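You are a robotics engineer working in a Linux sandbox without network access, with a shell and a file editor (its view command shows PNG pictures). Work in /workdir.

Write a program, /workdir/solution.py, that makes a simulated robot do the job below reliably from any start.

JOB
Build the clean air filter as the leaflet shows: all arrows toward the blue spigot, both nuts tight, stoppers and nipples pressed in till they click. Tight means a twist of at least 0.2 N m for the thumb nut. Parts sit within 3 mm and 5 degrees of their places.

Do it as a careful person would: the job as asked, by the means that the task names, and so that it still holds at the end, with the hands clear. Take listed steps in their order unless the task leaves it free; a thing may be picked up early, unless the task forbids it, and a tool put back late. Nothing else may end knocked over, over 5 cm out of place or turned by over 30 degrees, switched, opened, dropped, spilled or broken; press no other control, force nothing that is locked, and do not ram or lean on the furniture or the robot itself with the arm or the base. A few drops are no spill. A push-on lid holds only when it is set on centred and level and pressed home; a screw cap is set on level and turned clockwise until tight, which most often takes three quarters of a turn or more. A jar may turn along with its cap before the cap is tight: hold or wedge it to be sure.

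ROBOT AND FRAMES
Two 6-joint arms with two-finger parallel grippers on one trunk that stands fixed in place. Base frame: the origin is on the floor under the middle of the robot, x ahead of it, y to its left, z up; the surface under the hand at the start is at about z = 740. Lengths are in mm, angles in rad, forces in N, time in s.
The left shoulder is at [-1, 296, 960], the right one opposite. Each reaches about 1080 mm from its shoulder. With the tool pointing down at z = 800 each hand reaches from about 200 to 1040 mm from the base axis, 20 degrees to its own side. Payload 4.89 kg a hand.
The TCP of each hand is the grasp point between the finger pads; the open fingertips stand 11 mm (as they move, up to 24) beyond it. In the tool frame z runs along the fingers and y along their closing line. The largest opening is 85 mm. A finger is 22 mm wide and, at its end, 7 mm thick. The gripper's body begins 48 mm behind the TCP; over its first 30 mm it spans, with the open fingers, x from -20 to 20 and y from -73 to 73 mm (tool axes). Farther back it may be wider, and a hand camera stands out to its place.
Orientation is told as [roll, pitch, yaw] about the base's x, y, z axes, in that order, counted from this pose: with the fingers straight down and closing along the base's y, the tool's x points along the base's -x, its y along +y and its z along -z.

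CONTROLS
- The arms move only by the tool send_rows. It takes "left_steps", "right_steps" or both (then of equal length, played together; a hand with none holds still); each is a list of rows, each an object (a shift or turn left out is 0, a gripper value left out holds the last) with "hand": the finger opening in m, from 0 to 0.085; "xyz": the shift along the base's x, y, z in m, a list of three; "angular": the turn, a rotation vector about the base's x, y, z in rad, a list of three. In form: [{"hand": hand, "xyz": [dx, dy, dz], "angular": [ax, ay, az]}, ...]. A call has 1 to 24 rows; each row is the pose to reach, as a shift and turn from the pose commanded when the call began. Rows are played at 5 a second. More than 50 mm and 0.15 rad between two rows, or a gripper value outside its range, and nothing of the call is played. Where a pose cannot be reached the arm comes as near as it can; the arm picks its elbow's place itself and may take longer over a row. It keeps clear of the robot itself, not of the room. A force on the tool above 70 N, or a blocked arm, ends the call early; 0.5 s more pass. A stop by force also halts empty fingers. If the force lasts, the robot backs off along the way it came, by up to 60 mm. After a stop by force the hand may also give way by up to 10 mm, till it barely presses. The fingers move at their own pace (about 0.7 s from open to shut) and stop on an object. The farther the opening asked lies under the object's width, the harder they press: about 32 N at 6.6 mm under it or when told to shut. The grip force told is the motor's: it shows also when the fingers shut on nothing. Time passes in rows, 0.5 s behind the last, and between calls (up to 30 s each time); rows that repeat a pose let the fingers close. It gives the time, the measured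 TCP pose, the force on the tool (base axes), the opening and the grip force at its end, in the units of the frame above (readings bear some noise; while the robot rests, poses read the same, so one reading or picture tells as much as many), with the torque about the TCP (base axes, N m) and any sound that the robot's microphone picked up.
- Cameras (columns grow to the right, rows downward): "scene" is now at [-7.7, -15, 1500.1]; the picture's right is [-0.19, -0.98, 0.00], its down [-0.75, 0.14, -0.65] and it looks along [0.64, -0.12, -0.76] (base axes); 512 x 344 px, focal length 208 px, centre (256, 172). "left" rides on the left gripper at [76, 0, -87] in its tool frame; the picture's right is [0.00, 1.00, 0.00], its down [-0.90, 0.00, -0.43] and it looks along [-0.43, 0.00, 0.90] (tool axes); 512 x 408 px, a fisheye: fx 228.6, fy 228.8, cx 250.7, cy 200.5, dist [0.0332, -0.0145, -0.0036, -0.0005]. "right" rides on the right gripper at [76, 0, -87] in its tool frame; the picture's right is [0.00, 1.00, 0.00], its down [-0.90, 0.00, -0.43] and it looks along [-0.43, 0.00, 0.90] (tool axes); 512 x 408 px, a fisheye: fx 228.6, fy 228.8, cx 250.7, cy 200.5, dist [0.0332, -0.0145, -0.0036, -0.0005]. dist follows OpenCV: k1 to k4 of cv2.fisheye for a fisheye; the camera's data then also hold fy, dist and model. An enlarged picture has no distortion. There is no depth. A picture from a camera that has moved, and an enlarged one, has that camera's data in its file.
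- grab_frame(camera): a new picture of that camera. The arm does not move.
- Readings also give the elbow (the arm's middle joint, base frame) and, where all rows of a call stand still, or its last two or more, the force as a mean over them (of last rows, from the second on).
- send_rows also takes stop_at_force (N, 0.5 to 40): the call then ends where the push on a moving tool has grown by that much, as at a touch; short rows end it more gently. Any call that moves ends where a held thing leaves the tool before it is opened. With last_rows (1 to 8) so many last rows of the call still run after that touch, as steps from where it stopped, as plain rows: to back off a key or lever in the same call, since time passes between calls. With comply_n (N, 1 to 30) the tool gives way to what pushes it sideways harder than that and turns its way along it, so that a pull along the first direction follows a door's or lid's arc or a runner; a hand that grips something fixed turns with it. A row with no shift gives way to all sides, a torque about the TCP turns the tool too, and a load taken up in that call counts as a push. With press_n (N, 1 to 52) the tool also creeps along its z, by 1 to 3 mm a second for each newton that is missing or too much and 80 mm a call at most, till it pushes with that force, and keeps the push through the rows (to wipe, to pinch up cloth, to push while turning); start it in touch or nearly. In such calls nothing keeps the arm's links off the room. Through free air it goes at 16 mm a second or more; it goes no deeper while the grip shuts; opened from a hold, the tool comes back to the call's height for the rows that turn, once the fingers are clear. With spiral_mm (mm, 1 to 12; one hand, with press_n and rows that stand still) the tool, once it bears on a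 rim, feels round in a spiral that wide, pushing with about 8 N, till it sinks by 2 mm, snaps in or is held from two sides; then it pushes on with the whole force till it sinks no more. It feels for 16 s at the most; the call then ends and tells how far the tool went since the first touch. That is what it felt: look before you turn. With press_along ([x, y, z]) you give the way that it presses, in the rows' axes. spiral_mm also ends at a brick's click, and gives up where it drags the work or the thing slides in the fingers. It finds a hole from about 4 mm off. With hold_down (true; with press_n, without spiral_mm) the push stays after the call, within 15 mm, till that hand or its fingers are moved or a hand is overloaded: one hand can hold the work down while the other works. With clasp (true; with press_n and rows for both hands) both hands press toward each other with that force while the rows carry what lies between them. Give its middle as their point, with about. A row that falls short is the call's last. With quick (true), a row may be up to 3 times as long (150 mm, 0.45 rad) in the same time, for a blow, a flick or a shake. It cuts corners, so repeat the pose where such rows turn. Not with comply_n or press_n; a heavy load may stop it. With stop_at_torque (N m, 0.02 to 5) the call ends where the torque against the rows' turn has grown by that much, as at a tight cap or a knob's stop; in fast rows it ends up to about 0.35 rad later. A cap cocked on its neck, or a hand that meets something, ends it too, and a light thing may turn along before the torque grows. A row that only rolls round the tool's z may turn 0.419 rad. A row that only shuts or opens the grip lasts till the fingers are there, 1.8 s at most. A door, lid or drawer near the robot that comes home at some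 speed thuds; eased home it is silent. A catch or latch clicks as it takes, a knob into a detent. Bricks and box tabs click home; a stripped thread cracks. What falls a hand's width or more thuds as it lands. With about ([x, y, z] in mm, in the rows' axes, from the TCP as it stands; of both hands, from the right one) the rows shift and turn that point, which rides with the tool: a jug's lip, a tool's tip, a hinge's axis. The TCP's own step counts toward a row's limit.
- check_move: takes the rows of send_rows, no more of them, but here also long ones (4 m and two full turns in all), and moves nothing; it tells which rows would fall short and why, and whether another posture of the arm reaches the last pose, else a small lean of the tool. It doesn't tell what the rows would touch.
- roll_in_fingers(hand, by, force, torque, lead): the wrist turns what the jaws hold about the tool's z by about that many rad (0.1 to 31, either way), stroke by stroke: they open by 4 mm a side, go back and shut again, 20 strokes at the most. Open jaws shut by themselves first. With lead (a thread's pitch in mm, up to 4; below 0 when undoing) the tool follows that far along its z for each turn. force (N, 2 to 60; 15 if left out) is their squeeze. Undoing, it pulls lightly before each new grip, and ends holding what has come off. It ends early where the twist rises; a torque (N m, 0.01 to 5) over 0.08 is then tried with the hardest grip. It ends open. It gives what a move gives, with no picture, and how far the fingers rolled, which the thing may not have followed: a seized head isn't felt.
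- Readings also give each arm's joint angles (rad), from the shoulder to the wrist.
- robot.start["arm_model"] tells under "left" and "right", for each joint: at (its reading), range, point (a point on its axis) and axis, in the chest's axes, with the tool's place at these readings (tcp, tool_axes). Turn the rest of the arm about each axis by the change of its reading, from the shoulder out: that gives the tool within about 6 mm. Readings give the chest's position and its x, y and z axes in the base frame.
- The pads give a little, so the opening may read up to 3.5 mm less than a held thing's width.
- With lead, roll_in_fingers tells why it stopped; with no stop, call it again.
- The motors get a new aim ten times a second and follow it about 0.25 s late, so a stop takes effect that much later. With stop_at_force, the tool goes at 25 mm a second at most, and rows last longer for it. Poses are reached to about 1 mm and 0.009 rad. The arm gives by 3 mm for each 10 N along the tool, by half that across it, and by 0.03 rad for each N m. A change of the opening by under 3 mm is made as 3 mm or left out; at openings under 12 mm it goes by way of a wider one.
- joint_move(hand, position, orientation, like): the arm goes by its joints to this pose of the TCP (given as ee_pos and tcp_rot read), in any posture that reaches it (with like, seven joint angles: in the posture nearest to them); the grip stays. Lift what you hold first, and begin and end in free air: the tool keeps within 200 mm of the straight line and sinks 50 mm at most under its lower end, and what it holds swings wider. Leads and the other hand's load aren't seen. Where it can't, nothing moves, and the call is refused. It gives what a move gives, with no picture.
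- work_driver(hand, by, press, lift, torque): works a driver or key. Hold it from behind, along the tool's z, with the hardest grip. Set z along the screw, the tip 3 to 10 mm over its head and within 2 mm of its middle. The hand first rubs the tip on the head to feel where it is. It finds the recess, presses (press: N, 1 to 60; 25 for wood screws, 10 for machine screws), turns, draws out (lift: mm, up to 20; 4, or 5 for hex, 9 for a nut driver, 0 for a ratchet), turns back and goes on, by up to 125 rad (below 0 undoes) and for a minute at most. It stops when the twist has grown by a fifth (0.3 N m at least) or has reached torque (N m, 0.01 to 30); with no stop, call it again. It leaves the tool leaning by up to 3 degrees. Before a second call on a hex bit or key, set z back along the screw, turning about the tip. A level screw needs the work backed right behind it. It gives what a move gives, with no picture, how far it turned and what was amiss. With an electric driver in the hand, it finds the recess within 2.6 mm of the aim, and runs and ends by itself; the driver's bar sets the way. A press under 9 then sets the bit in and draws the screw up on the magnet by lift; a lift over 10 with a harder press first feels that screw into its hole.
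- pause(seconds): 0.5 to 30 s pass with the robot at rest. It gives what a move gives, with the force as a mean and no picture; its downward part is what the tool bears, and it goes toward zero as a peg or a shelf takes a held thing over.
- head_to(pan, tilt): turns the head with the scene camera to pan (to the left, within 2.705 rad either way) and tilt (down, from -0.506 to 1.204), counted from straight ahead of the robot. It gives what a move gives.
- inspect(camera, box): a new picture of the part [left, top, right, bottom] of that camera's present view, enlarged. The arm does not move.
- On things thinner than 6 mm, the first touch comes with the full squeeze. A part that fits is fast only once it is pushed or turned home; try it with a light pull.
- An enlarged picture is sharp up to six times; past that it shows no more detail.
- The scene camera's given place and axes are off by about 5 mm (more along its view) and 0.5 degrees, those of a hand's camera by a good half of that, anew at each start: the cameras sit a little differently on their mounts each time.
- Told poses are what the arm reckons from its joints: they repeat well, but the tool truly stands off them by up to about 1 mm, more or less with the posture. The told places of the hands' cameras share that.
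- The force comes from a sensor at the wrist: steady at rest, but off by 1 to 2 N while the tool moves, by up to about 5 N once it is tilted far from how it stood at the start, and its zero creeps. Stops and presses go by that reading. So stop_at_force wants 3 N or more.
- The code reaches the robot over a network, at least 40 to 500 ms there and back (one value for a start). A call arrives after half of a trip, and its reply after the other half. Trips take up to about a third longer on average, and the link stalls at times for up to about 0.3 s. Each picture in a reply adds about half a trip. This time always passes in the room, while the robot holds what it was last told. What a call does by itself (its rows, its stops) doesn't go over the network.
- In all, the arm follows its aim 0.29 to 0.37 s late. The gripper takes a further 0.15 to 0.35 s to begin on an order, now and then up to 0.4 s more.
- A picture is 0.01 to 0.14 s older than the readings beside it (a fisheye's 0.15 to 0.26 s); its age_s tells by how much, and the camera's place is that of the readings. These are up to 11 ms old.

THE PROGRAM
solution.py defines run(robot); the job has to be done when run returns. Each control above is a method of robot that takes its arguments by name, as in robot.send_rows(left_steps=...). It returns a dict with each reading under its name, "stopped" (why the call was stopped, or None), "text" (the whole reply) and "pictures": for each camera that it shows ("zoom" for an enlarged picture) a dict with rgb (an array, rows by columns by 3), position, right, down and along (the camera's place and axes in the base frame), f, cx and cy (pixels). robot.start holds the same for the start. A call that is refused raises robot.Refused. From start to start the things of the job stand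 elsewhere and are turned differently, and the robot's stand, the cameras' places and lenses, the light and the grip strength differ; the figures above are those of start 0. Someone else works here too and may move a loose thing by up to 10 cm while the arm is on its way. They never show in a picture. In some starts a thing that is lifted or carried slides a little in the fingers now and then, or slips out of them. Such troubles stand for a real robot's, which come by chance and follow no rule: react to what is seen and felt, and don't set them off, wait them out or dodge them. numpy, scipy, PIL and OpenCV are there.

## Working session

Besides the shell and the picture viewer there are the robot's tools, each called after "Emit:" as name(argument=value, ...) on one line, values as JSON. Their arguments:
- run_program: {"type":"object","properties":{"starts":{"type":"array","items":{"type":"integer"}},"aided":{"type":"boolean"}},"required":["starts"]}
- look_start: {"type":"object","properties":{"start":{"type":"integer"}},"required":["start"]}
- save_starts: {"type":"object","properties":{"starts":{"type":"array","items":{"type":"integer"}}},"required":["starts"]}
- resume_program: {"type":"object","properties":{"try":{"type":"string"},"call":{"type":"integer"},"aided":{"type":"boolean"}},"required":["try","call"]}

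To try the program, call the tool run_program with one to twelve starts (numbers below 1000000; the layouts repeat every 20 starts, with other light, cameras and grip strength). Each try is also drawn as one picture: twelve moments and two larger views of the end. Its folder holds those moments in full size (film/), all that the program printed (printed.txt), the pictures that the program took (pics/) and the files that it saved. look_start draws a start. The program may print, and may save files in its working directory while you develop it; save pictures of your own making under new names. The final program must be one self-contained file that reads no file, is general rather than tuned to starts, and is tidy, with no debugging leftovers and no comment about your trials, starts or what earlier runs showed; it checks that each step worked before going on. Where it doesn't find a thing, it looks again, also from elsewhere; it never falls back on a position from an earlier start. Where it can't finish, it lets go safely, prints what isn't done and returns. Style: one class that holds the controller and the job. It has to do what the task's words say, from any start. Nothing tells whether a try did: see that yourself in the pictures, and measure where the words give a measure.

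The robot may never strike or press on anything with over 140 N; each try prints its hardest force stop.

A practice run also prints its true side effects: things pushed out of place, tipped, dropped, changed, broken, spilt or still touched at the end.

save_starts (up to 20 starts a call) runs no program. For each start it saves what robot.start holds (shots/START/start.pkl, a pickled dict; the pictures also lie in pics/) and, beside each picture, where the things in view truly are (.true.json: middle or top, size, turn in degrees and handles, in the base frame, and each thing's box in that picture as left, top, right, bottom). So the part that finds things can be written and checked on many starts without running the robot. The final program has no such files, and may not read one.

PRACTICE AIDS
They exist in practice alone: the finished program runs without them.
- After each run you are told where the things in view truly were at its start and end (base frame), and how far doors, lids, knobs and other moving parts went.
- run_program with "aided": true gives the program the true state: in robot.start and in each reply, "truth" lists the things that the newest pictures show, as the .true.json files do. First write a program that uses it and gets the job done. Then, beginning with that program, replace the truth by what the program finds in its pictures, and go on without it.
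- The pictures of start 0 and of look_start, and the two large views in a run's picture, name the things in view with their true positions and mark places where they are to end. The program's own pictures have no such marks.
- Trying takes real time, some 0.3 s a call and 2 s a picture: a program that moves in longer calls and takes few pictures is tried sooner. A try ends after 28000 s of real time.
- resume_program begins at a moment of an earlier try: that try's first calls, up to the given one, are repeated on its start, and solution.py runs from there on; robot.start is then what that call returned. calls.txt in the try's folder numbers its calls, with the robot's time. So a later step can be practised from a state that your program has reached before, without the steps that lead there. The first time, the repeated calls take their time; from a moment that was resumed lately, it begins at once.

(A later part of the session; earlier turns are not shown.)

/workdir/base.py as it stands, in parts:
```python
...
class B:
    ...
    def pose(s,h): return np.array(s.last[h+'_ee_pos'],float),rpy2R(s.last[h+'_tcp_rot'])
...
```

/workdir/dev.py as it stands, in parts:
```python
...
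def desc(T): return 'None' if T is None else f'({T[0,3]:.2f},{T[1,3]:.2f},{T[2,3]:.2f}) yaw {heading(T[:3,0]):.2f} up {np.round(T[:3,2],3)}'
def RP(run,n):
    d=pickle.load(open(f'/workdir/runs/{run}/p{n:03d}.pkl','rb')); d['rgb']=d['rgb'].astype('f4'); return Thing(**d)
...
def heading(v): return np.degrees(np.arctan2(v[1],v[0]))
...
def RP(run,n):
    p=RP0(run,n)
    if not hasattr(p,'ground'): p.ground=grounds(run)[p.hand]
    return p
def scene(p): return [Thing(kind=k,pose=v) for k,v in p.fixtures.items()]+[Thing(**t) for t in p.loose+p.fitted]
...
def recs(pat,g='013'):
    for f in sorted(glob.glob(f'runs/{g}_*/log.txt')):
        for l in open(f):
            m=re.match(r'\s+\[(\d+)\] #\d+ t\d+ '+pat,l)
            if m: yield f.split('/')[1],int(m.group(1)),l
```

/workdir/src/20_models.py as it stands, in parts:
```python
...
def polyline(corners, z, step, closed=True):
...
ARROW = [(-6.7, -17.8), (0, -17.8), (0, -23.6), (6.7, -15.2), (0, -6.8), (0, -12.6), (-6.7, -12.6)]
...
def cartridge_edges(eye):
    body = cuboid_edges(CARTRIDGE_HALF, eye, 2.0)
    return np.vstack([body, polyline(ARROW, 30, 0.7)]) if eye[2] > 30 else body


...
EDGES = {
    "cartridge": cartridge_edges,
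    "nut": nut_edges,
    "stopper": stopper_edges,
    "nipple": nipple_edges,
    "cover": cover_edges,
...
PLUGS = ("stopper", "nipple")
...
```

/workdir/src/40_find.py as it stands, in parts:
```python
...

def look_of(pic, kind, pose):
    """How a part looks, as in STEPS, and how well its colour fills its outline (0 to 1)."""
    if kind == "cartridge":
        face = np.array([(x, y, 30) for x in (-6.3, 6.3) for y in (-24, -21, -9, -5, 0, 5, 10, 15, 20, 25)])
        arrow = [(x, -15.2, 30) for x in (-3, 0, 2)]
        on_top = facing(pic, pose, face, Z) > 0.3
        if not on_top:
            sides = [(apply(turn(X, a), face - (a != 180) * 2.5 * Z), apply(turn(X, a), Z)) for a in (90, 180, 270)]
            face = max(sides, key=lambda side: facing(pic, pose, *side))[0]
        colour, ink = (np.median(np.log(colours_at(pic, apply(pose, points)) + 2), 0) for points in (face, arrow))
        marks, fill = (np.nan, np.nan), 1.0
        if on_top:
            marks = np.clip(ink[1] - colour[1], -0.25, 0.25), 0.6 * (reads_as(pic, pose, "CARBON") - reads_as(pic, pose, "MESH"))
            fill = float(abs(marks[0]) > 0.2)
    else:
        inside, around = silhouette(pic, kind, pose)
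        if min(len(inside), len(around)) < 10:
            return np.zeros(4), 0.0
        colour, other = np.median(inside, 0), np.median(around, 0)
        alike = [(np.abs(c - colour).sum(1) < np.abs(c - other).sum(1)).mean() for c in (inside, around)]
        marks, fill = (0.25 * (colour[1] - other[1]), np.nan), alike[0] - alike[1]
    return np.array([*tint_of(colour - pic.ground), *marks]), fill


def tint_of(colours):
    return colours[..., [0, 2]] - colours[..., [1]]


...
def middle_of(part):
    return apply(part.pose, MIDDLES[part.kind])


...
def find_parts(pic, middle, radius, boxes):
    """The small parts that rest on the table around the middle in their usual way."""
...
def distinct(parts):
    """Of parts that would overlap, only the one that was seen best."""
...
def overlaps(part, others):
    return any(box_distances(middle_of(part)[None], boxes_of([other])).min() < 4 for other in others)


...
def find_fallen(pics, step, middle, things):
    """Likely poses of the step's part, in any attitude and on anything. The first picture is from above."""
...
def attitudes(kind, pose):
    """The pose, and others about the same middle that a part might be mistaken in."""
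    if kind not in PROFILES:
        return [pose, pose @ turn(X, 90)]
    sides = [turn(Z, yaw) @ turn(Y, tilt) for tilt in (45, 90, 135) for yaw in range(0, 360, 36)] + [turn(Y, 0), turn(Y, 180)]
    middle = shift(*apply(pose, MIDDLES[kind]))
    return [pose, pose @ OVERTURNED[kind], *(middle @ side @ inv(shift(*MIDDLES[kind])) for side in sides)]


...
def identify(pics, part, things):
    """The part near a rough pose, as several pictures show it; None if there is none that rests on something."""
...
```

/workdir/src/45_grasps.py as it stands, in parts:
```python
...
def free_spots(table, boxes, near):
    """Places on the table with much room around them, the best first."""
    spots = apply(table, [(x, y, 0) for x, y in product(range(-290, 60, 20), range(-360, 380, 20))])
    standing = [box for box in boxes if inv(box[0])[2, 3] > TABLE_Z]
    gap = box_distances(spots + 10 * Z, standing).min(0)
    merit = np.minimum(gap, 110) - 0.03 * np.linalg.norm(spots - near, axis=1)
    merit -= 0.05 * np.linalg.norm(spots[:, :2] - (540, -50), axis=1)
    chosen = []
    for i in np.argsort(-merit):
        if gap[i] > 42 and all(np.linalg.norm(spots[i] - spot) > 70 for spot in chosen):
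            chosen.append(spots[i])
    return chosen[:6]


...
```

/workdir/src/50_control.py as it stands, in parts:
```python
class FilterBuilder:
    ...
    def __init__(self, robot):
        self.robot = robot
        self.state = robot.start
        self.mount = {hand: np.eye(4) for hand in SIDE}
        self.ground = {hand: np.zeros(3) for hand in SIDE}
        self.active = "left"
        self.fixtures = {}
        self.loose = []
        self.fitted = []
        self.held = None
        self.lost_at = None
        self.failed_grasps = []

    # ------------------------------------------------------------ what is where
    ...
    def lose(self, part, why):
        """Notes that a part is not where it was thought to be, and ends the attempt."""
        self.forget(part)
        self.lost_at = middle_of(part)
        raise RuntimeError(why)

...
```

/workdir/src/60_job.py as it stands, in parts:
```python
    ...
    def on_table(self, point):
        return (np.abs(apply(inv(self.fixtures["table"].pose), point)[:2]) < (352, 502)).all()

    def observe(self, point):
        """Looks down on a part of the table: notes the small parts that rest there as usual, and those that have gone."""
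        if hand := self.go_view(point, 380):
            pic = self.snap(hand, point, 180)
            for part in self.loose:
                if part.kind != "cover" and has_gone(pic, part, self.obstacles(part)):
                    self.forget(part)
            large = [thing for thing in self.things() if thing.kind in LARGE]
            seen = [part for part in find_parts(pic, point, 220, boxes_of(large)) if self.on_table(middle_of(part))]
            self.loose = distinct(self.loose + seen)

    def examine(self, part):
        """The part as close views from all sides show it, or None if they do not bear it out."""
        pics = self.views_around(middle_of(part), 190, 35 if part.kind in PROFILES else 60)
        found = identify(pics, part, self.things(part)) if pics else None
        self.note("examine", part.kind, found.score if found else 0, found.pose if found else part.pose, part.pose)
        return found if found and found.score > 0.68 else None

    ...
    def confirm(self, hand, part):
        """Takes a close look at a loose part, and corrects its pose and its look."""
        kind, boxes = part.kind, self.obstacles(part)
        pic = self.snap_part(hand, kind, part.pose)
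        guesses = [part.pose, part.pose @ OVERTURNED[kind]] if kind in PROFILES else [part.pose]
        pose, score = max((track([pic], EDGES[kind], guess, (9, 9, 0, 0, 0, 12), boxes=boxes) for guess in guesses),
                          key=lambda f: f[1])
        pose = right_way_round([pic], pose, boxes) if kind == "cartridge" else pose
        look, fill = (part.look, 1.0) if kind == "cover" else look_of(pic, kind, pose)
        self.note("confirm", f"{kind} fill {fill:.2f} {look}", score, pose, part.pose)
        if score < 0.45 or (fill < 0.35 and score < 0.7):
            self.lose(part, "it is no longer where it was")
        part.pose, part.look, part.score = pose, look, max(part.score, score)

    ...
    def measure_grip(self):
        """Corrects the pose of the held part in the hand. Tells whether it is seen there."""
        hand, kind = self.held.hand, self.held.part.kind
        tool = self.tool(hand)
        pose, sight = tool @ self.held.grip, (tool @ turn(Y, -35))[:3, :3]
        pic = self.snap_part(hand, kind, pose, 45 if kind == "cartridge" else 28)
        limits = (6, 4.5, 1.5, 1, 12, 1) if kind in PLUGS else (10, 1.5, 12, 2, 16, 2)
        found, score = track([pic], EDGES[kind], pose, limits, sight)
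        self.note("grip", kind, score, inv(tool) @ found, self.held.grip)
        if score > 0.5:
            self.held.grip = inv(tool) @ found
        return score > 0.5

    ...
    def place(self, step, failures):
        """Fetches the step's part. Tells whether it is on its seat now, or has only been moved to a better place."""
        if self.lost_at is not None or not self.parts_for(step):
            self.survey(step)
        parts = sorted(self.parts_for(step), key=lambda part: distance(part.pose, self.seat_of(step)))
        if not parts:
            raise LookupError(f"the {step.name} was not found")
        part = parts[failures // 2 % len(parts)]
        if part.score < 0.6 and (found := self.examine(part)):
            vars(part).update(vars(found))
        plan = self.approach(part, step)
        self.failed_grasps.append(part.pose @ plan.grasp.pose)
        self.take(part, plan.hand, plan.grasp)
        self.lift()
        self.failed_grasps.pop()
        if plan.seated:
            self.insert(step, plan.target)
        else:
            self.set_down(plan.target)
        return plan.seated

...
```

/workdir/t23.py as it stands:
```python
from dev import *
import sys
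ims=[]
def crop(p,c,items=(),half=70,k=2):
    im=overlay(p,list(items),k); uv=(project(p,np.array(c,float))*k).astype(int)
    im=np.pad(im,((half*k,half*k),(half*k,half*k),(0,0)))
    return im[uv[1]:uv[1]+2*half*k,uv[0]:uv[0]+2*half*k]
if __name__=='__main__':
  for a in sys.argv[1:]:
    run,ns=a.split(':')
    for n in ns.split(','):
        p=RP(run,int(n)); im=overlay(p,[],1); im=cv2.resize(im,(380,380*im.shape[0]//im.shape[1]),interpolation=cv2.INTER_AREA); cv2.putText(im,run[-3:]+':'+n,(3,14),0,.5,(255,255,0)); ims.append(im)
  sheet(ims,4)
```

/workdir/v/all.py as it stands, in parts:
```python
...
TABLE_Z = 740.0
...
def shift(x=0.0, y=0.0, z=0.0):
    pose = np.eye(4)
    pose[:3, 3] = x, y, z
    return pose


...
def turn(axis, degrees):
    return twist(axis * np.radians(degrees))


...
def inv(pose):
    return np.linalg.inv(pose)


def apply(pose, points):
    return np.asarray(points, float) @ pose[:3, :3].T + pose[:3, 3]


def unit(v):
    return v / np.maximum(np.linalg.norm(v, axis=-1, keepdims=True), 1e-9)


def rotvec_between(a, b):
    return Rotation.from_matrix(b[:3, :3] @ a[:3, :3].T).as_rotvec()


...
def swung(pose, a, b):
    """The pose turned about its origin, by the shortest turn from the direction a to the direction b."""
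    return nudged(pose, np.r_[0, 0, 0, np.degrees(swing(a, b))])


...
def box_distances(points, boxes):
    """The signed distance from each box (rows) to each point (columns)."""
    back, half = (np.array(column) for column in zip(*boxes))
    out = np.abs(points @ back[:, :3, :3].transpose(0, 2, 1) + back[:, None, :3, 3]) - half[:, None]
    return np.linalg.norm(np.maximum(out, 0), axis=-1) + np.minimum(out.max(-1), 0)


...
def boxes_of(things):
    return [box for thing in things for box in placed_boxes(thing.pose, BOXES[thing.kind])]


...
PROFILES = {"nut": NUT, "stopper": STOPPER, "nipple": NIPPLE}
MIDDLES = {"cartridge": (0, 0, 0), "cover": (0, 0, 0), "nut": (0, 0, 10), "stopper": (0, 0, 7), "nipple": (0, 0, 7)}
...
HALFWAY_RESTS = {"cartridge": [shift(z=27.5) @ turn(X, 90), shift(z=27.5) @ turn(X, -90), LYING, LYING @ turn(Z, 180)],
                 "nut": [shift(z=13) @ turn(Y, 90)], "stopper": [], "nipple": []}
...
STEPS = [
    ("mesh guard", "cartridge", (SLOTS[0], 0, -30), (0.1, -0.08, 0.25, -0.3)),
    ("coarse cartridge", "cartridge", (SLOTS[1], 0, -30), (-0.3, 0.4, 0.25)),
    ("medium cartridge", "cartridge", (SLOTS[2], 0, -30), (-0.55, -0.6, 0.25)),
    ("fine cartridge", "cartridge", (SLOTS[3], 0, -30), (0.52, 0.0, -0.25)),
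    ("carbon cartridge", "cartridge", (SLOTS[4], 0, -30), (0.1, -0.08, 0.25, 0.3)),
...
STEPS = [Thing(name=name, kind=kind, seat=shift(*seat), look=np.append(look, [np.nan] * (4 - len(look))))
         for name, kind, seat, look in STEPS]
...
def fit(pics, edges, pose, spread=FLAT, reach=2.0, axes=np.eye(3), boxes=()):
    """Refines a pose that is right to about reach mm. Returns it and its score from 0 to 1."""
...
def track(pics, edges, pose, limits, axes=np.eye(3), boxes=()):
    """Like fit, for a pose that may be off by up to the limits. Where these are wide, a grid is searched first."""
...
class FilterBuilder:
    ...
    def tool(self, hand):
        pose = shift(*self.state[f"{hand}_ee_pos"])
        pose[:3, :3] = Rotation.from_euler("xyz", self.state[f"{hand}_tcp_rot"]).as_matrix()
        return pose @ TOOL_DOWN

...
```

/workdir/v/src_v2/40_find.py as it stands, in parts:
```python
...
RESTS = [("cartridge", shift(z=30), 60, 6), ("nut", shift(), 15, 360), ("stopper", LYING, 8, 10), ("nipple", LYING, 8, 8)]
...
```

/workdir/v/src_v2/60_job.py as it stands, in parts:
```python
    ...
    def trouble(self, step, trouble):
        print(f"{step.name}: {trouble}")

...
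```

View /workdir/v/a.png

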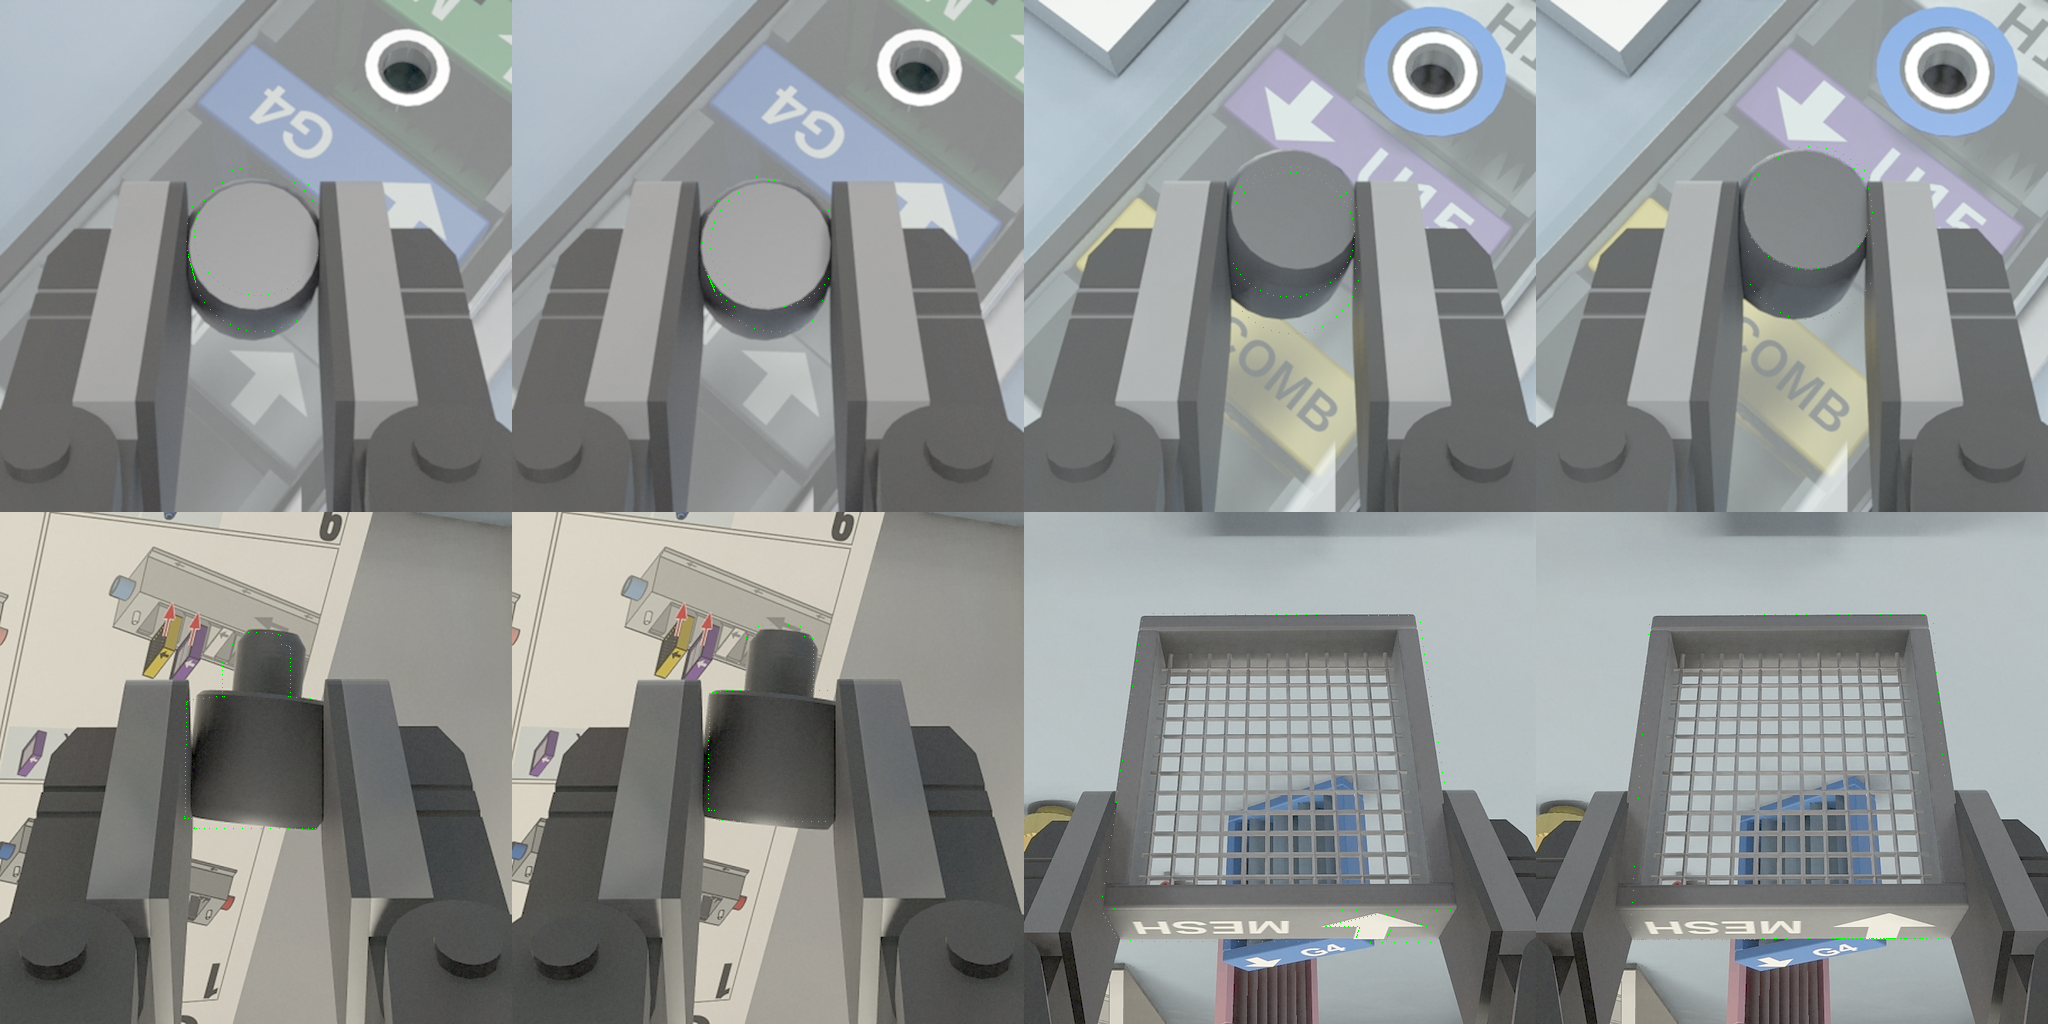

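```bash
cd /workdir && cat t15.py | head -30; grep -c " examine " runs/01[456]*/log.txt | grep -v ":0" | tr '\n' ' '; grep -h " grip " runs/01[456]*/log.txt | awk '{print $5}' | sort | uniq -c; du -sh runs; df -h /workdir | tail -1
```

```text
from dev import *
import re
def recs(pat,g='013'):
    for f in sorted(glob.glob(f'runs/{g}_*/log.txt')):
        for l in open(f):
            m=re.match(r'\s+\[(\d+)\] #\d+ t\d+ '+pat,l)
            if m: yield f.split('/')[1],int(m.group(1)),l
if __name__=='__main__':
    data=[]
    for run,n,l in list(recs('grip nipple')):
        p=RP(run,n); T=p.tool@p.held[1]
        if unit(apply(inv(T),p.pose[:3,3]))[2]<.6: continue
        ax=(p.tool@turn(Y,-35))[:3,:3]
        T,sc=track([p],EDGES['nipple'],T,(6,1.5,1.5,1,12,1),ax); data.append((p,T,ax)); print(run,n,round(sc,2),l.split('grip')[1][:50].strip())
    def score(v):
        rb,zt,rt,zh,rh,ch,rbarb=v; prof=STEM+[(zh-ch,7.85),(zh,rh),(zh+.01,rbarb),(19,2.8),(19.01,rbarb),(24,2.8),(24.01,rbarb),(zt,rt)]
        return np.mean([fit([p],lambda e:lathe_edges(prof,e,[(zt,rb),(zt,rt),(zh,rh)]),pose,(2,.5,.5,.3,4,.3),1.0,ax)[1] for p,pose,ax in data[:12]])
    v=np.array([1.75,29,2.8,14,6.7,1.2,4]); best=score(v); print(best)
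    for it in range(2):
        for i in range(7):
            for d in (.1,-.1):
                while True:
                    w=v.copy(); w[i]+=d; s=score(w)
                    if s>best+.002: v,best=w,s
                    else: break
        print(v,best)
runs/014_start309/log.txt:4 runs/014_start319/log.txt:8 runs/015_start400/log.txt:3 runs/015_start401/log.txt:7 runs/015_start403/log.txt:1 runs/015_start404/log.txt:1 runs/015_start405/log.txt:1 runs/015_start408/log.txt:2 runs/015_start412/log.txt:1 runs/015_start416/log.txt:2 runs/015_start418/log.txt:2 runs/016_start500/log.txt:4 runs/016_start502/log.txt:1 runs/016_start505/log.txt:1 runs/016_start506/log.txt:2     327 cartridge
     36 cover
     90 nipple
     86 nut
    160 stopper
8.5G	runs
/dev/vda        252G   11G   71G  13% /
```

```bash
cd /workdir && python - <<'E'
import re
s=open('src/20_models.py').read()
s=s.replace("""    return np.vstack([body, polyline(ARROW, 30, 0.7)]) if eye[2] > 30 else body
""","""    return np.vstack([body, polyline(ARROW, 30, 0.7)]) if unit(eye - 30 * Z)[2] > 0.15 else body
""")
open('src/20_models.py','w').write(s)
E
cat >> dev.py <<'E'
def shrink(p,f):
    if f==1: return p
    q=Thing(**vars(p)); n=round(p.rgb.shape[0]*f); f=n/p.rgb.shape[0]
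    q.rgb=cv2.resize(p.rgb,(n,n),interpolation=cv2.INTER_AREA); q.focal=p.focal*f; q.centre=(p.centre+.5)*f-.5; q.fields={}; return q
E
cat > t27.py <<'E'
# grip measurement on recorded pictures
from t15 import *
import sys
kind=sys.argv[1]; out=[]
for run,n,l in list(recs('grip '+kind,'01[456]')):
    p=RP(run,n); grip=p.held[1]; pose=p.tool@grip; sight=(p.tool@turn(Y,-35))[:3,:3]; row=[]
    for f,limits in ([(1,(6,4.5,1.5,1,12,1)),(.7,(6,4.5,1.5,1,12,1)),(.7,(6,4.5,1.5,4,12,4)),(.55,(6,4.5,1.5,4,12,4))] if kind in PLUGS else [(1,(10,1.5,12,2,16,2))]):
        q=shrink(p,f)
        T,s=track([q],EDGES[kind],pose,limits,sight); near=fit([q],EDGES[kind],pose,np.divide(limits,3),1.5,sight)[1]
        row.append([s,near,*(T-pose)[:3,3]@sight,*np.degrees(rotvec_between(pose,T))@sight])
    out.append((run,n,unit(apply(inv(pose),p.pose[:3,3]))[2],np.array(row)))
pickle.dump(out,open(f'v/grip_{kind}.pkl','wb'))
R=np.array([o[3] for o in out])
for k in range(R.shape[1]): print(kind,k,'score pct',np.percentile(R[:,k,0],[0,2,5,10,50]),'sd',R[:,k,2:].std(0))
for run,n,top,r in out:
    if r[0,0]<.52 or np.abs(r[:,5:]).max()>7 or np.abs(r[:,2:5]).max()>3.5: print(run[3:],n,f'{top:.1f}',r[:,0],r[-1,1:])
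E
(python t27.py cartridge > v/g1.txt 2>&1; python t27.py nut > v/g4.txt 2>&1 ) & python t27.py stopper > v/g2.txt 2>&1;  python t27.py nipple > v/g3.txt 2>&1; wait; cat v/g1.txt v/g4.txt v/g2.txt v/g3.txt
```

```text
cartridge 0 score pct [0.7  0.76 0.81 0.84 0.89] sd [0.82 0.54 1.12 0.37 0.54 0.33]
_start300 29 0.8 [0.88] [ 0.88  2.13 -0.73  4.09 -0.13  0.79  0.07]
_start309 106 1.0 [0.94] [ 0.94  0.8  -0.27  4.41 -0.27 -4.09 -0.2 ]
_start309 129 0.8 [0.9] [ 0.48  2.59 -0.22  4.23  0.34 -0.87 -0.3 ]
_start310 54 0.8 [0.92] [ 0.92  1.46  0.    4.88 -0.12  1.03 -0.05]
_start400 32 0.9 [0.85] [ 0.85  1.63 -1.01  8.03  0.25  0.43 -0.31]
_start400 35 0.9 [0.9] [ 0.9   3.3  -0.68  7.57  0.21  1.13  0.08]
_start401 56 0.9 [0.92] [ 0.92  0.01 -0.1   4.43  0.03  0.91 -0.12]
_start406 48 0.8 [0.77] [ 0.44  2.74 -0.93  4.33 -0.57 -1.92 -0.58]
_start501 46 0.8 [0.9] [ 0.45  3.23 -0.84  4.61 -0.06 -0.17 -0.05]
_start506 102 0.8 [0.93] [ 0.45  3.61  0.4   4.85 -0.18  0.75  0.01]
_start507 30 0.8 [0.91] [ 0.4   4.59  0.32  5.84 -0.14  0.06 -0.27]
_start508 49 0.9 [0.85] [ 0.85  4.62  0.23  7.39 -0.08  1.75 -0.4 ]
_start510 26 0.8 [0.88] [ 0.48  3.22  0.42  5.79  0.09  0.82 -0.15]
nut 0 score pct [0.29 0.43 0.61 0.67 0.72] sd [0.72 0.45 0.93 0.15 1.14 0.11]
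_start313 89 0.9 [0.29] [ 0.29 -0.71 -0.84  1.77 -0.34 -2.86  0.02]
_start408 91 0.5 [0.35] [ 0.35  0.77 -0.29 -3.41 -0.   -7.14  0.01]
_start408 94 -1.0 [0.46] [ 0.46  0.51 -0.58 -4.01  0.11  2.37  0.03]
_start416 66 -1.0 [0.52] [ 0.52 -1.2  -0.67 -1.76 -0.37  5.06  0.13]
stopper 0 score pct [0.28 0.32 0.33 0.48 0.74] sd [0.61 0.57 0.19 0.08 1.96 0.07]
stopper 1 score pct [0.31 0.33 0.39 0.56 0.8 ] sd [0.62 0.56 0.14 0.06 1.82 0.06]
stopper 2 score pct [0.31 0.33 0.42 0.61 0.81] sd [0.62 0.58 0.15 0.5  1.82 0.49]
stopper 3 score pct [0.33 0.35 0.46 0.63 0.82] sd [0.61 0.57 0.11 0.4  1.73 0.45]
_start318 72 -0.7 [0.66 0.74 0.74 0.76] [ 0.64 -1.29 -0.38 -0.19  0.03 10.41  0.02]
_start401 94 1.0 [0.28 0.31 0.31 0.34] [ 0.34  0.66  0.23  0.02  0.04 -2.02  0.01]
_start401 96 1.0 [0.32 0.32 0.32 0.34] [ 0.34  0.54  0.32  0.02  0.03 -3.87  0.01]
_start401 111 1.0 [0.32 0.35 0.35 0.38] [ 0.38  0.87 -0.28  0.01  0.02 -3.18  0.01]
_start401 113 1.0 [0.34 0.42 0.42 0.48] [ 0.33  1.39 -0.55  0.01 -0.04  1.58 -0.02]
_start401 122 1.0 [0.36 0.45 0.46 0.51] [ 0.34  0.08  0.41  0.02 -0.18 -5.04 -0.05]
_start401 124 1.0 [0.32 0.32 0.32 0.33] [ 0.33 -0.25  0.3   0.01  0.02 -3.2   0.01]
_start401 134 1.0 [0.33 0.41 0.42 0.48] [ 0.48  0.5  -0.64  0.02 -0.11 -2.55 -0.03]
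_start401 136 1.0 [0.33 0.41 0.45 0.46] [ 0.46 -0.41 -1.21  0.03  0.79 -4.29  0.24]
_start401 144 1.0 [0.37 0.43 0.44 0.34] [ 0.34  1.12  0.27  0.02 -0.01 -2.59 -0.  ]
_start401 146 1.0 [0.31 0.39 0.39 0.44] [ 0.35 -0.07 -0.18  0.02  0.06 -5.28  0.02]
_start401 154 1.0 [0.29 0.31 0.31 0.36] [ 0.36  1.09  0.37  0.02  0.17 -2.19  0.05]
_start401 156 1.0 [0.32 0.34 0.35 0.37] [ 0.37  0.13  0.18  0.02 -0.15 -3.3  -0.06]
_start505 80 1.0 [0.47 0.78 0.58 0.58] [ 0.52 -0.5  -0.56  0.15  0.25  3.89  0.01]
_start506 133 0.1 [0.38 0.39 0.7  0.7 ] [ 0.7   0.4   1.23 -0.01 -0.13  0.21  3.4 ]
_start506 135 0.1 [0.49 0.43 0.69 0.7 ] [ 0.7   0.71  0.31  0.04 -0.12 -0.47  2.77]
_start510 82 1.0 [0.47 0.55 0.56 0.58] [ 0.58  1.51  0.43  0.08  0.62 -5.02  0.19]
_start510 84 1.0 [0.41 0.39 0.43 0.46] [ 0.46  1.71 -0.3  -0.01  0.39 -5.41  0.12]
nipple 0 score pct [0.47 0.62 0.65 0.67 0.77] sd [0.62 0.65 0.34 0.18 1.56 0.17]
nipple 1 score pct [0.56 0.65 0.68 0.7  0.8 ] sd [0.62 0.65 0.28 0.14 1.49 0.15]
nipple 2 score pct [0.56 0.66 0.7  0.71 0.8 ] sd [0.62 0.64 0.28 0.33 1.49 0.23]
nipple 3 score pct [0.59 0.68 0.7  0.72 0.8 ] sd [0.62 0.64 0.22 0.28 1.51 0.23]
_start319 173 0.9 [0.47 0.56 0.56 0.61] [  0.45  -2.    -0.43  -0.25   0.09 -11.48   0.03]
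```

```bash
cd /workdir && python - <<'E'
s=open('src/60_job.py').read()
s=s.replace("45 if kind == \"cartridge\" else 28)","45 if kind == \"cartridge\" else 40)").replace("(6, 4.5, 1.5, 1, 12, 1) if kind in PLUGS","(6, 4.5, 1.5, 4, 12, 4) if kind in PLUGS")
open('src/60_job.py','w').write(s)
s=open('src/40_find.py').read()
old=s[s.index("        alike = [(np.abs(c - colour)"):s.index("    return np.array([*tint_of(colour - pic.ground), *marks]), fill")]
new='''        fill = max(contrast(inside, around), contrast(tint_of(inside), tint_of(around)))
        marks = 0.25 * (colour[1] - other[1]), np.nan
'''
s=s.replace(old,new)
s=s.replace('''def look_of(pic, kind, pose):''','''def contrast(inside, around):
    """How well two sets of colours can be told apart, from 0 to 1."""
    one, other = np.median(inside, 0), np.median(around, 0)
    shares = [(np.abs(colours - one).sum(1) < np.abs(colours - other).sum(1)).mean() for colours in (inside, around)]
    return shares[0] - shares[1]


def look_of(pic, kind, pose):''')
open('src/40_find.py','w').write(s)
E
cat > t28.py <<'E'
# identify on recorded close views
from t15 import *
import sys
def cases(g):
  for run,n,l in recs('examine',g):
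    w=l.split(); kind=w[4]; m=re.search(r'\(([-\d.]+),([-\d.]+),([-\d.]+)\) yaw ([-\d.]+) up \[(.*?)\]',l)
    up=unit(np.array([float(x) for x in m.group(5).split()])); yaw=float(m.group(4))
    pics=[p for p in (RP(run,k) for k in range(n-3,n+1)) if p.radius in (35,50,60)]
    if not pics: continue
    T=swung(np.eye(4),Z if up[2]>-.99 else unit(Z+X*.01),up)
    if kind=='cartridge': T=min((T@turn(Z,a) for a in range(360)),key=lambda Q:abs((heading(Q[:3,0])-yaw+180)%360-180))
    T=shift(*pics[-1].point)@T@inv(shift(*MIDDLES[kind]))
    things=[t for t in scene(pics[0]) if t.kind!=kind or np.linalg.norm(middle_of(t)-pics[-1].point)>3]
    yield run,n,kind,float(w[5]),pics,T,things
if __name__=='__main__':
  part=int(sys.argv[2]); out=[]
  for i,(run,n,kind,was,pics,T,things) in enumerate(cases(sys.argv[1])):
    if i%2!=part: continue
    row=[]
    for f in (1,.65) if kind!='cartridge' else (1,):
        r=identify([shrink(p,f) for p in pics],Thing(kind=kind,pose=T),things); row.append(r)
    print(run[3:],n,kind,len(pics),'was',was,'now',[r and round(r.score,2) for r in row],r and desc(r.pose),flush=True)
    out.append((run,n,kind,r.pose if r else T,r and r.score))
  pickle.dump(out,open(f'v/exam{part}.pkl','wb'))
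E
(timeout 570 python t28.py '01[456]' 0 > v/e0.txt 2>&1 &); sleep 2; timeout 570 python t28.py '01[456]' 1 > v/e1.txt 2>&1; sleep 5; sort v/e0.txt v/e1.txt
```

```text
_start309 40 cartridge 4 was 0.0 now [None] None
_start309 72 cartridge 4 was 0.77 now [np.float64(0.94)] (761.41,-31.69,747.22) yaw 58.69 up [1.   0.09 0.  ]
_start309 81 cartridge 4 was 0.0 now [None] None
_start309 94 cartridge 4 was 0.74 now [np.float64(0.94)] (777.64,-79.50,747.30) yaw 4.19 up [-1.   -0.09 -0.  ]
_start319 109 cartridge 4 was 0.66 now [np.float64(0.92)] (585.00,234.66,747.69) yaw -112.01 up [-0.66  0.75 -0.  ]
_start319 218 nipple 4 was 0.56 now [np.float64(0.76), np.float64(0.82)] (709.84,15.32,825.43) yaw -8.50 up [ 0.87 -0.49  0.  ]
_start319 242 nipple 4 was 0.61 now [np.float64(0.76), np.float64(0.82)] (709.56,14.38,824.04) yaw 6.45 up [ 0.87 -0.49 -0.  ]
_start319 265 nipple 4 was 0.54 now [np.float64(0.77), np.float64(0.82)] (709.79,15.52,825.39) yaw -91.01 up [ 0.87 -0.49  0.  ]
_start319 269 nipple 4 was 0.0 now [None, None] None
_start319 48 cartridge 4 was 0.57 now [np.float64(0.92)] (585.02,234.86,747.64) yaw 171.49 up [-0.66  0.75  0.  ]
_start319 81 cartridge 4 was 0.56 now [np.float64(0.92)] (584.90,234.53,747.64) yaw 168.61 up [-0.66  0.75  0.  ]
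_start319 93 cartridge 4 was 0.0 now [None] None
_start400 114 stopper 4 was 0.77 now [np.float64(0.78), np.float64(0.78)] (491.51,-85.40,754.15) yaw -69.38 up [-0. -0. -1.]
_start400 144 nipple 4 was 0.77 now [np.float64(0.77), np.float64(0.83)] (728.52,-172.04,828.34) yaw 145.46 up [ 0.79 -0.54 -0.29]
_start400 97 stopper 3 was 0.7 now [np.float64(0.73), np.float64(0.75)] (811.38,-433.80,753.60) yaw -145.16 up [ 0.  0. -1.]
_start401 107 stopper 4 was 0.0 now [np.float64(0.76), np.float64(0.78)] (459.73,-91.78,753.39) yaw -63.38 up [ 0. -0. -1.]
_start401 118 stopper 4 was 0.0 now [np.float64(0.74), np.float64(0.8)] (460.51,-72.63,753.63) yaw -172.05 up [-0.  0. -1.]
_start401 129 stopper 4 was 0.0 now [np.float64(0.73), np.float64(0.76)] (459.57,-71.82,753.82) yaw -112.17 up [ 0.  0. -1.]
_start401 141 stopper 4 was 0.0 now [np.float64(0.74), np.float64(0.75)] (459.24,-72.42,753.79) yaw -160.10 up [ 0. -0. -1.]
_start401 151 stopper 4 was 0.0 now [np.float64(0.74), np.float64(0.77)] (459.53,-71.31,753.71) yaw -3.64 up [ 0. -0. -1.]
_start401 161 stopper 4 was 0.0 now [np.float64(0.75), np.float64(0.79)] (459.82,-70.73,753.79) yaw 171.46 up [ 0.  0. -1.]
_start401 89 stopper 4 was 0.0 now [np.float64(0.79), np.float64(0.83)] (517.93,-122.26,753.84) yaw 116.64 up [-0.  0. -1.]
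_start403 100 stopper 4 was 0.72 now [np.float64(0.73), np.float64(0.78)] (557.55,-193.82,754.65) yaw -15.66 up [ 0. -0. -1.]
_start404 36 cartridge 3 was 0.81 now [np.float64(0.81)] (619.34,-454.49,747.36) yaw 38.95 up [ 0.71 -0.7   0.  ]
_start405 65 cartridge 4 was 0.98 now [np.float64(0.98)] (649.41,146.14,747.85) yaw -21.68 up [ 0.98  0.22 -0.  ]
_start408 115 stopper 4 was 0.76 now [np.float64(0.75), np.float64(0.76)] (675.66,29.11,753.21) yaw -5.99 up [ 0. -0. -1.]
_start408 50 cartridge 4 was 0.92 now [np.float64(0.92)] (731.49,-102.65,815.21) yaw -84.41 up [-0.27 -0.96 -0.  ]
_start412 43 cartridge 4 was 0.83 now [np.float64(0.83)] (600.39,-51.86,837.81) yaw -77.45 up [ 0. -0.  1.]
_start416 117 nipple 4 was 0.72 now [np.float64(0.71), np.float64(0.77)] (633.56,13.52,747.56) yaw -98.67 up [-0.54 -0.84  0.  ]
_start416 126 nipple 4 was 0.72 now [np.float64(0.72), np.float64(0.76)] (642.45,-103.03,747.31) yaw 175.22 up [-0.75 -0.66  0.  ]
_start418 54 cartridge 4 was 0.91 now [np.float64(0.91)] (863.17,-133.97,747.55) yaw 113.45 up [ 0.99 -0.15 -0.  ]
_start418 79 cartridge 3 was 0.79 now [np.float64(0.79)] (822.38,-365.53,746.20) yaw -179.12 up [-0.67  0.74  0.  ]
_start500 147 nut 4 was 0.65 now [np.float64(0.66), np.float64(0.72)] (597.67,-348.64,753.38) yaw 73.56 up [-0.63 -0.78 -0.  ]
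_start500 156 nut 4 was 0.0 now [np.float64(0.73), np.float64(0.75)] (597.14,-348.96,753.32) yaw -92.19 up [-0.62 -0.78 -0.  ]
_start500 222 nut 4 was 0.67 now [np.float64(0.68), np.float64(0.73)] (597.64,-348.61,753.60) yaw -28.04 up [-0.63 -0.78  0.  ]
_start500 77 nut 4 was 0.0 now [np.float64(0.72), np.float64(0.77)] (597.85,-348.54,753.40) yaw -78.68 up [-0.63 -0.78  0.  ]
_start502 77 cartridge 4 was 0.87 now [np.float64(0.87)] (581.23,-289.00,747.85) yaw 79.15 up [ 0.77 -0.64 -0.  ]
_start505 114 nipple 4 was 0.78 now [np.float64(0.78), np.float64(0.84)] (467.28,113.88,747.35) yaw -122.24 up [ 0.74 -0.67  0.  ]
_start506 37 cartridge 4 was 0.0 now [None] None
_start506 69 cartridge 4 was 0.84 now [np.float64(0.84)] (433.64,243.95,748.63) yaw -177.37 up [-1. -0.  0.]
```

```bash
cd /workdir && sed -n 22,40p runs/016_start506/log.txt | cut -c1-200; cat t8.py; python t23.py 016_start506:29,30,31,32,33,34,35,36,62,63,64,65
```

```text
  [37] #91 t229 examine cartridge 0.00 d [0. 0. 0.] r [0. 0. 0.] (436.4,239.4,760.5) yaw 90.6 up [-0.    0.87 -0.49]
LOOKFALLEN [62] [521.97 285.42 740.  ] ['mesh guard']
  [65] #151 t413 fallen cartridge 0.87 d [434.47 243.51 748.28] r [  0.2 -90.    0.2] (434.5,243.5,748.3) yaw 9.7 up [-1. -0.  0.]
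  [69] #160 t452 examine cartridge 0.84 d [-0.83  0.45  0.35] r [-180.     -0.43    0.  ] (433.6,244.0,748.6) yaw -61.0 up [-1. -0. -0.]
  [69] #160 t452 fallen cartridge 0.74 d [434.15 244.27 746.43] r [  3.32 -89.47  -3.95] (434.2,244.3,746.4) yaw -84.3 up [-1.    0.01  0.01]
SURVEY t 451.6 [69] cover 514,-92 1.00; flow st 786,-26 0.95; coarse  604,251 0.94; medium  815,-370 0.91; carbon  502,-394 0.87; safety  780,-149 0.86; fine ca 760,239 0.82; absolut 449,109 0.82; sto
PLAN mesh guard at [433.64 243.95 748.63] up [-1. -0. -0.] left w55.0 o69.0 tilt 30>60 cam high cost 12.5 relay [462.01 265.32 770.  ] 0.2s #160
  [70] #162 t458 confirm cartridge fill 1.00 [ 0.08  0.04  0.25 -0.33] 0.66 d [-0.05 -0.24  0.  ] r [0.   0.   0.28] 
  [70] #167 t468 grasp cartridge 54.90 d [ 0.15 -0.42 -0.65] r [ 0.25 -0.02 -0.05] 
  [71] #170 t476 grip cartridge 0.84 d [ 0.05 -0.51  2.66] r [ 0.24 -0.08 -0.2 ] 
PLAN mesh guard at [462.01 265.32 770.  ] up [0. 0. 1.] left w16.0 o30.0 tilt 0>0 cam low cost 3.3 direct 0.2s #176
  [72] #179 t491 confirm cartridge fill 1.00 [ 0.1  -0.06  0.25 -0.33] 0.76 d [ 0.94 -0.99  0.  ] r [ 0.    0.   -0.78] 
  [72] #182 t498 grasp cartridge 16.10 d [0.05 0.27 0.1 ] r [-0.13 -0.28 -0.19] 
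  [73] #185 t505 seat housing 0.92 d [-1.55  0.52  0.  ] r [ 0.    0.   -0.13] 
  [74] #186 t505 grip cartridge 0.90 d [-0.35  0.4   1.68] r [0.03 0.65 0.08] 
  [74] #189 t513 insert cartridge -1.91 d [ 1.19  0.09 -1.91] r [ 0.2   0.13 -0.11] F [-0.4, 0.9, 6.7] z 813.0
  [75] #192 t516 seated cartridge fill 1.00 unl 0.02 0.95 d [ 0.26  0.14 -0.1 ] r [ 0.    0.   -0.18] 
PLAN coarse cartridge at [604.35 250.81 770.  ] up [0. 0. 1.] left w16.0 o30.0 tilt 0>0 cam low cost 2.3 direct 0.1s #192
  [76] #194 t522 confirm cartridge fill 1.00 [-0.27  0.4   0.25 -0.04] 0.87 d [-0.07  0.38  0.  ] r [0.   0.   0.22] 
from dev import *
import sys
TN={'stopper':'blanking stopper','red nipple':'pressure nipple','blue nipple':'pressure nipple'}
def centre(f): return apply(f.pose,(0,0,{'stopper':3,'nipple':10.5,'nut':7.5}.get(f.kind,0)))
small=sys.argv[1]=='s'; out=[]
for run in sys.argv[2:]:
    run='012_start'+run
    for name,pics in records(run):
        step=[s for s in STEPS if s.name==name][0]; kind=step.kind
        if (kind!='cartridge')!=small: continue
        top=pics[0]; things=scene(top)
        t=[t for t in top.truth if t['name']==TN.get(name,name) and in_view(top,np.array([t['centre']]))[0] and not any(k.kind==kind and np.linalg.norm(centre(k)-t['centre'])<4 for k in things)]
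        if not t: continue
        t=t[0]; c=np.array(t['centre'])
        t0=time.time(); F=find_fallen(pics,step,top.point,things)
        cs=np.array([x['centre'] for x in top.truth])
        good=[f for f in F if np.linalg.norm(centre(f)-c)<2.5]; bad=[f for f in F if np.linalg.norm(centre(f)-cs,axis=1).min()>2.5]
        out.append((run,name,good,things,F))
        print(f'{run[9:]:2s} [{int(top.call)}] {name[:6]}',c,t['tilt'],'GOOD',[f'{f.score:.2f} tilt {np.degrees(np.arccos(f.pose[2,2])):.0f} unl {unlikeness(f.look,step):.2f}' for f in good[:1]],'BAD',[f'{f.score:.2f} {np.linalg.norm(centre(f)-cs,axis=1).min():.0f}' for f in bad[:2]],f'{time.time()-t0:.0f}s',flush=True)
pickle.dump(out,open(f'v/fallen_{"_".join(sys.argv[1:])}.pkl','wb'))
```

View /workdir/v/a.png

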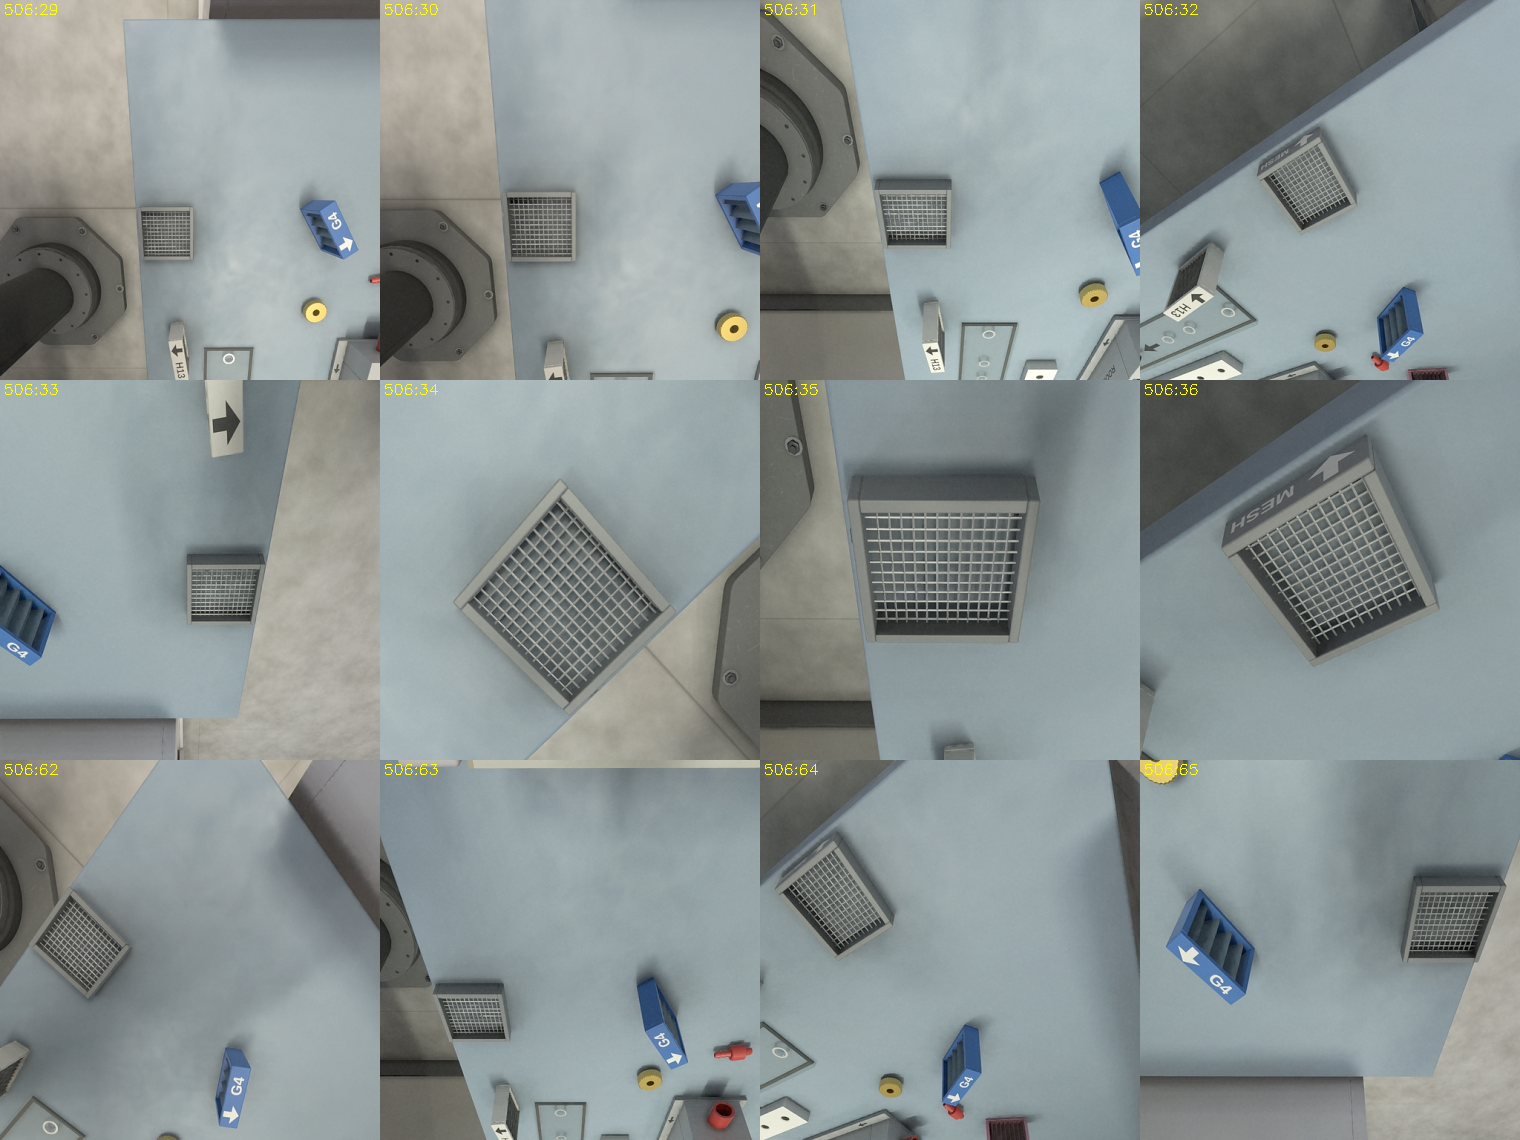

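```bash
cd /workdir && python - <<'E'
def sub(f,a,b):
    s=open(f).read(); assert s.count(a)==1,(f,a,s.count(a)); open(f,'w').write(s.replace(a,b))
sub('src/40_find.py','''    if kind not in PROFILES:
        return [pose, pose @ turn(X, 90)]
    sides =''','''    if kind not in PROFILES:
        rests = product(range(0, 180, 12), (RESTS[kind], *HALFWAY_RESTS[kind][1:3]))
        return [pose, pose @ turn(X, 90), *(shift(*pose[:2, 3], TABLE_Z) @ turn(Z, yaw) @ rest for yaw, rest in rests)]
    sides =''')
sub('src/45_grasps.py','''    """Places on the table with much room around them, the best first."""
    spots = apply(table, [(x, y, 0) for x, y in product(range(-290, 60, 20), range(-360, 380, 20))])
    standing = [box for box in boxes if inv(box[0])[2, 3] > TABLE_Z]
    gap = box_distances(spots + 10 * Z, standing).min(0)
''','''    """Places on the table with much room around them and up to its edge, the best first."""
    grid = np.array([(x, y, 0) for x, y in product(range(-290, 60, 20), range(-360, 380, 20))])
    spots, standing = apply(table, grid), [box for box in boxes if inv(box[0])[2, 3] > TABLE_Z]
    gap = np.minimum(box_distances(spots + 10 * Z, standing).min(0), grid[:, 0] + 335)
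''')
sub('src/60_job.py','190, 35 if part.kind in PROFILES else 60)','190, 58)')
sub('src/60_job.py','found and found.score > 0.68 else','found and found.score > 0.67 else')
sub('src/60_job.py','''            seen = [part for part in find_parts(pic, point, 220, boxes_of(large)) if self.on_table(middle_of(part))]
            self.loose = distinct(self.loose + seen)
''','''            seen = [part for part in find_parts(pic, point, 220, boxes_of(large)) if self.on_table(middle_of(part))]
            self.loose = distinct(self.loose + [part for part in seen if not overlaps(part, self.refuted)])
''')
sub('src/60_job.py','''            self.lose(part, "it is no longer where it was")
''','''            self.refuted.append(part)
            self.lose(part, "it is no longer where it was")
''')
sub('src/60_job.py','''        if not parts:
            raise LookupError(f"the {step.name} was not found")
''','''        if not parts:
            trouble, self.refuted = RuntimeError if self.refuted else LookupError, []
            raise trouble(f"the {step.name} was not found")
''')
sub('src/60_job.py','''        if part.score < 0.6 and (found := self.examine(part)):
''','''        if (failures or part.score < 0.6) and part.kind != "cover" and (found := self.examine(part)):
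''')
sub('src/60_job.py','''                    self.lost_at = None
                    return
''','''                    self.lost_at, self.refuted = None, []
                    return
''')
sub('src/50_control.py','''        self.failed_grasps = []
''','''        self.refuted = []
        self.failed_grasps = []
''')
E
sed -i 's/p.radius in (35,50,60)/p.radius in (35,58,60)/' t28.py
cat > t29.py <<'E'
from dev import *
import sys
run,a=sys.argv[1],int(sys.argv[2]); name=sys.argv[3]
pics=[RP(run,n) for n in range(a,a+4)]; pics=[p for p in pics if p.radius==130]; step=[s for s in STEPS if s.name==name][0]
t0=time.time(); F=find_fallen(pics,step,pics[0].point,scene(pics[0]))
print(len(pics),[(round(f.score,2),desc(f.pose)) for f in F],time.time()-t0)
E
(python t29.py 016_start506 30 "mesh guard" &) ; python t29.py 016_start500 87 "thumb nut"; python t29.py 016_start500 100 "thumb nut"; sleep 5
```

```text
4 [(np.float64(0.76), '(597.08,-348.74,753.69) yaw -159.82 up [-0.63 -0.78  0.  ]')] 16.295554876327515
4 [(np.float64(0.77), '(597.02,-348.71,753.82) yaw -137.85 up [-0.62 -0.78  0.  ]')] 14.630213499069214
```

```bash
cd /workdir && python t29.py 016_start506 30 "mesh guard"
```

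```text
4 [(np.float64(0.67), '(436.42,239.37,760.54) yaw 90.57 up [-0.    0.87 -0.49]'), (np.float64(0.6), '(433.37,249.51,767.56) yaw 90.35 up [-0.01  0.15 -0.99]'), (np.float64(0.65), '(436.40,253.04,750.95) yaw -84.95 up [-0.01  1.    0.  ]')] 35.801374673843384
```

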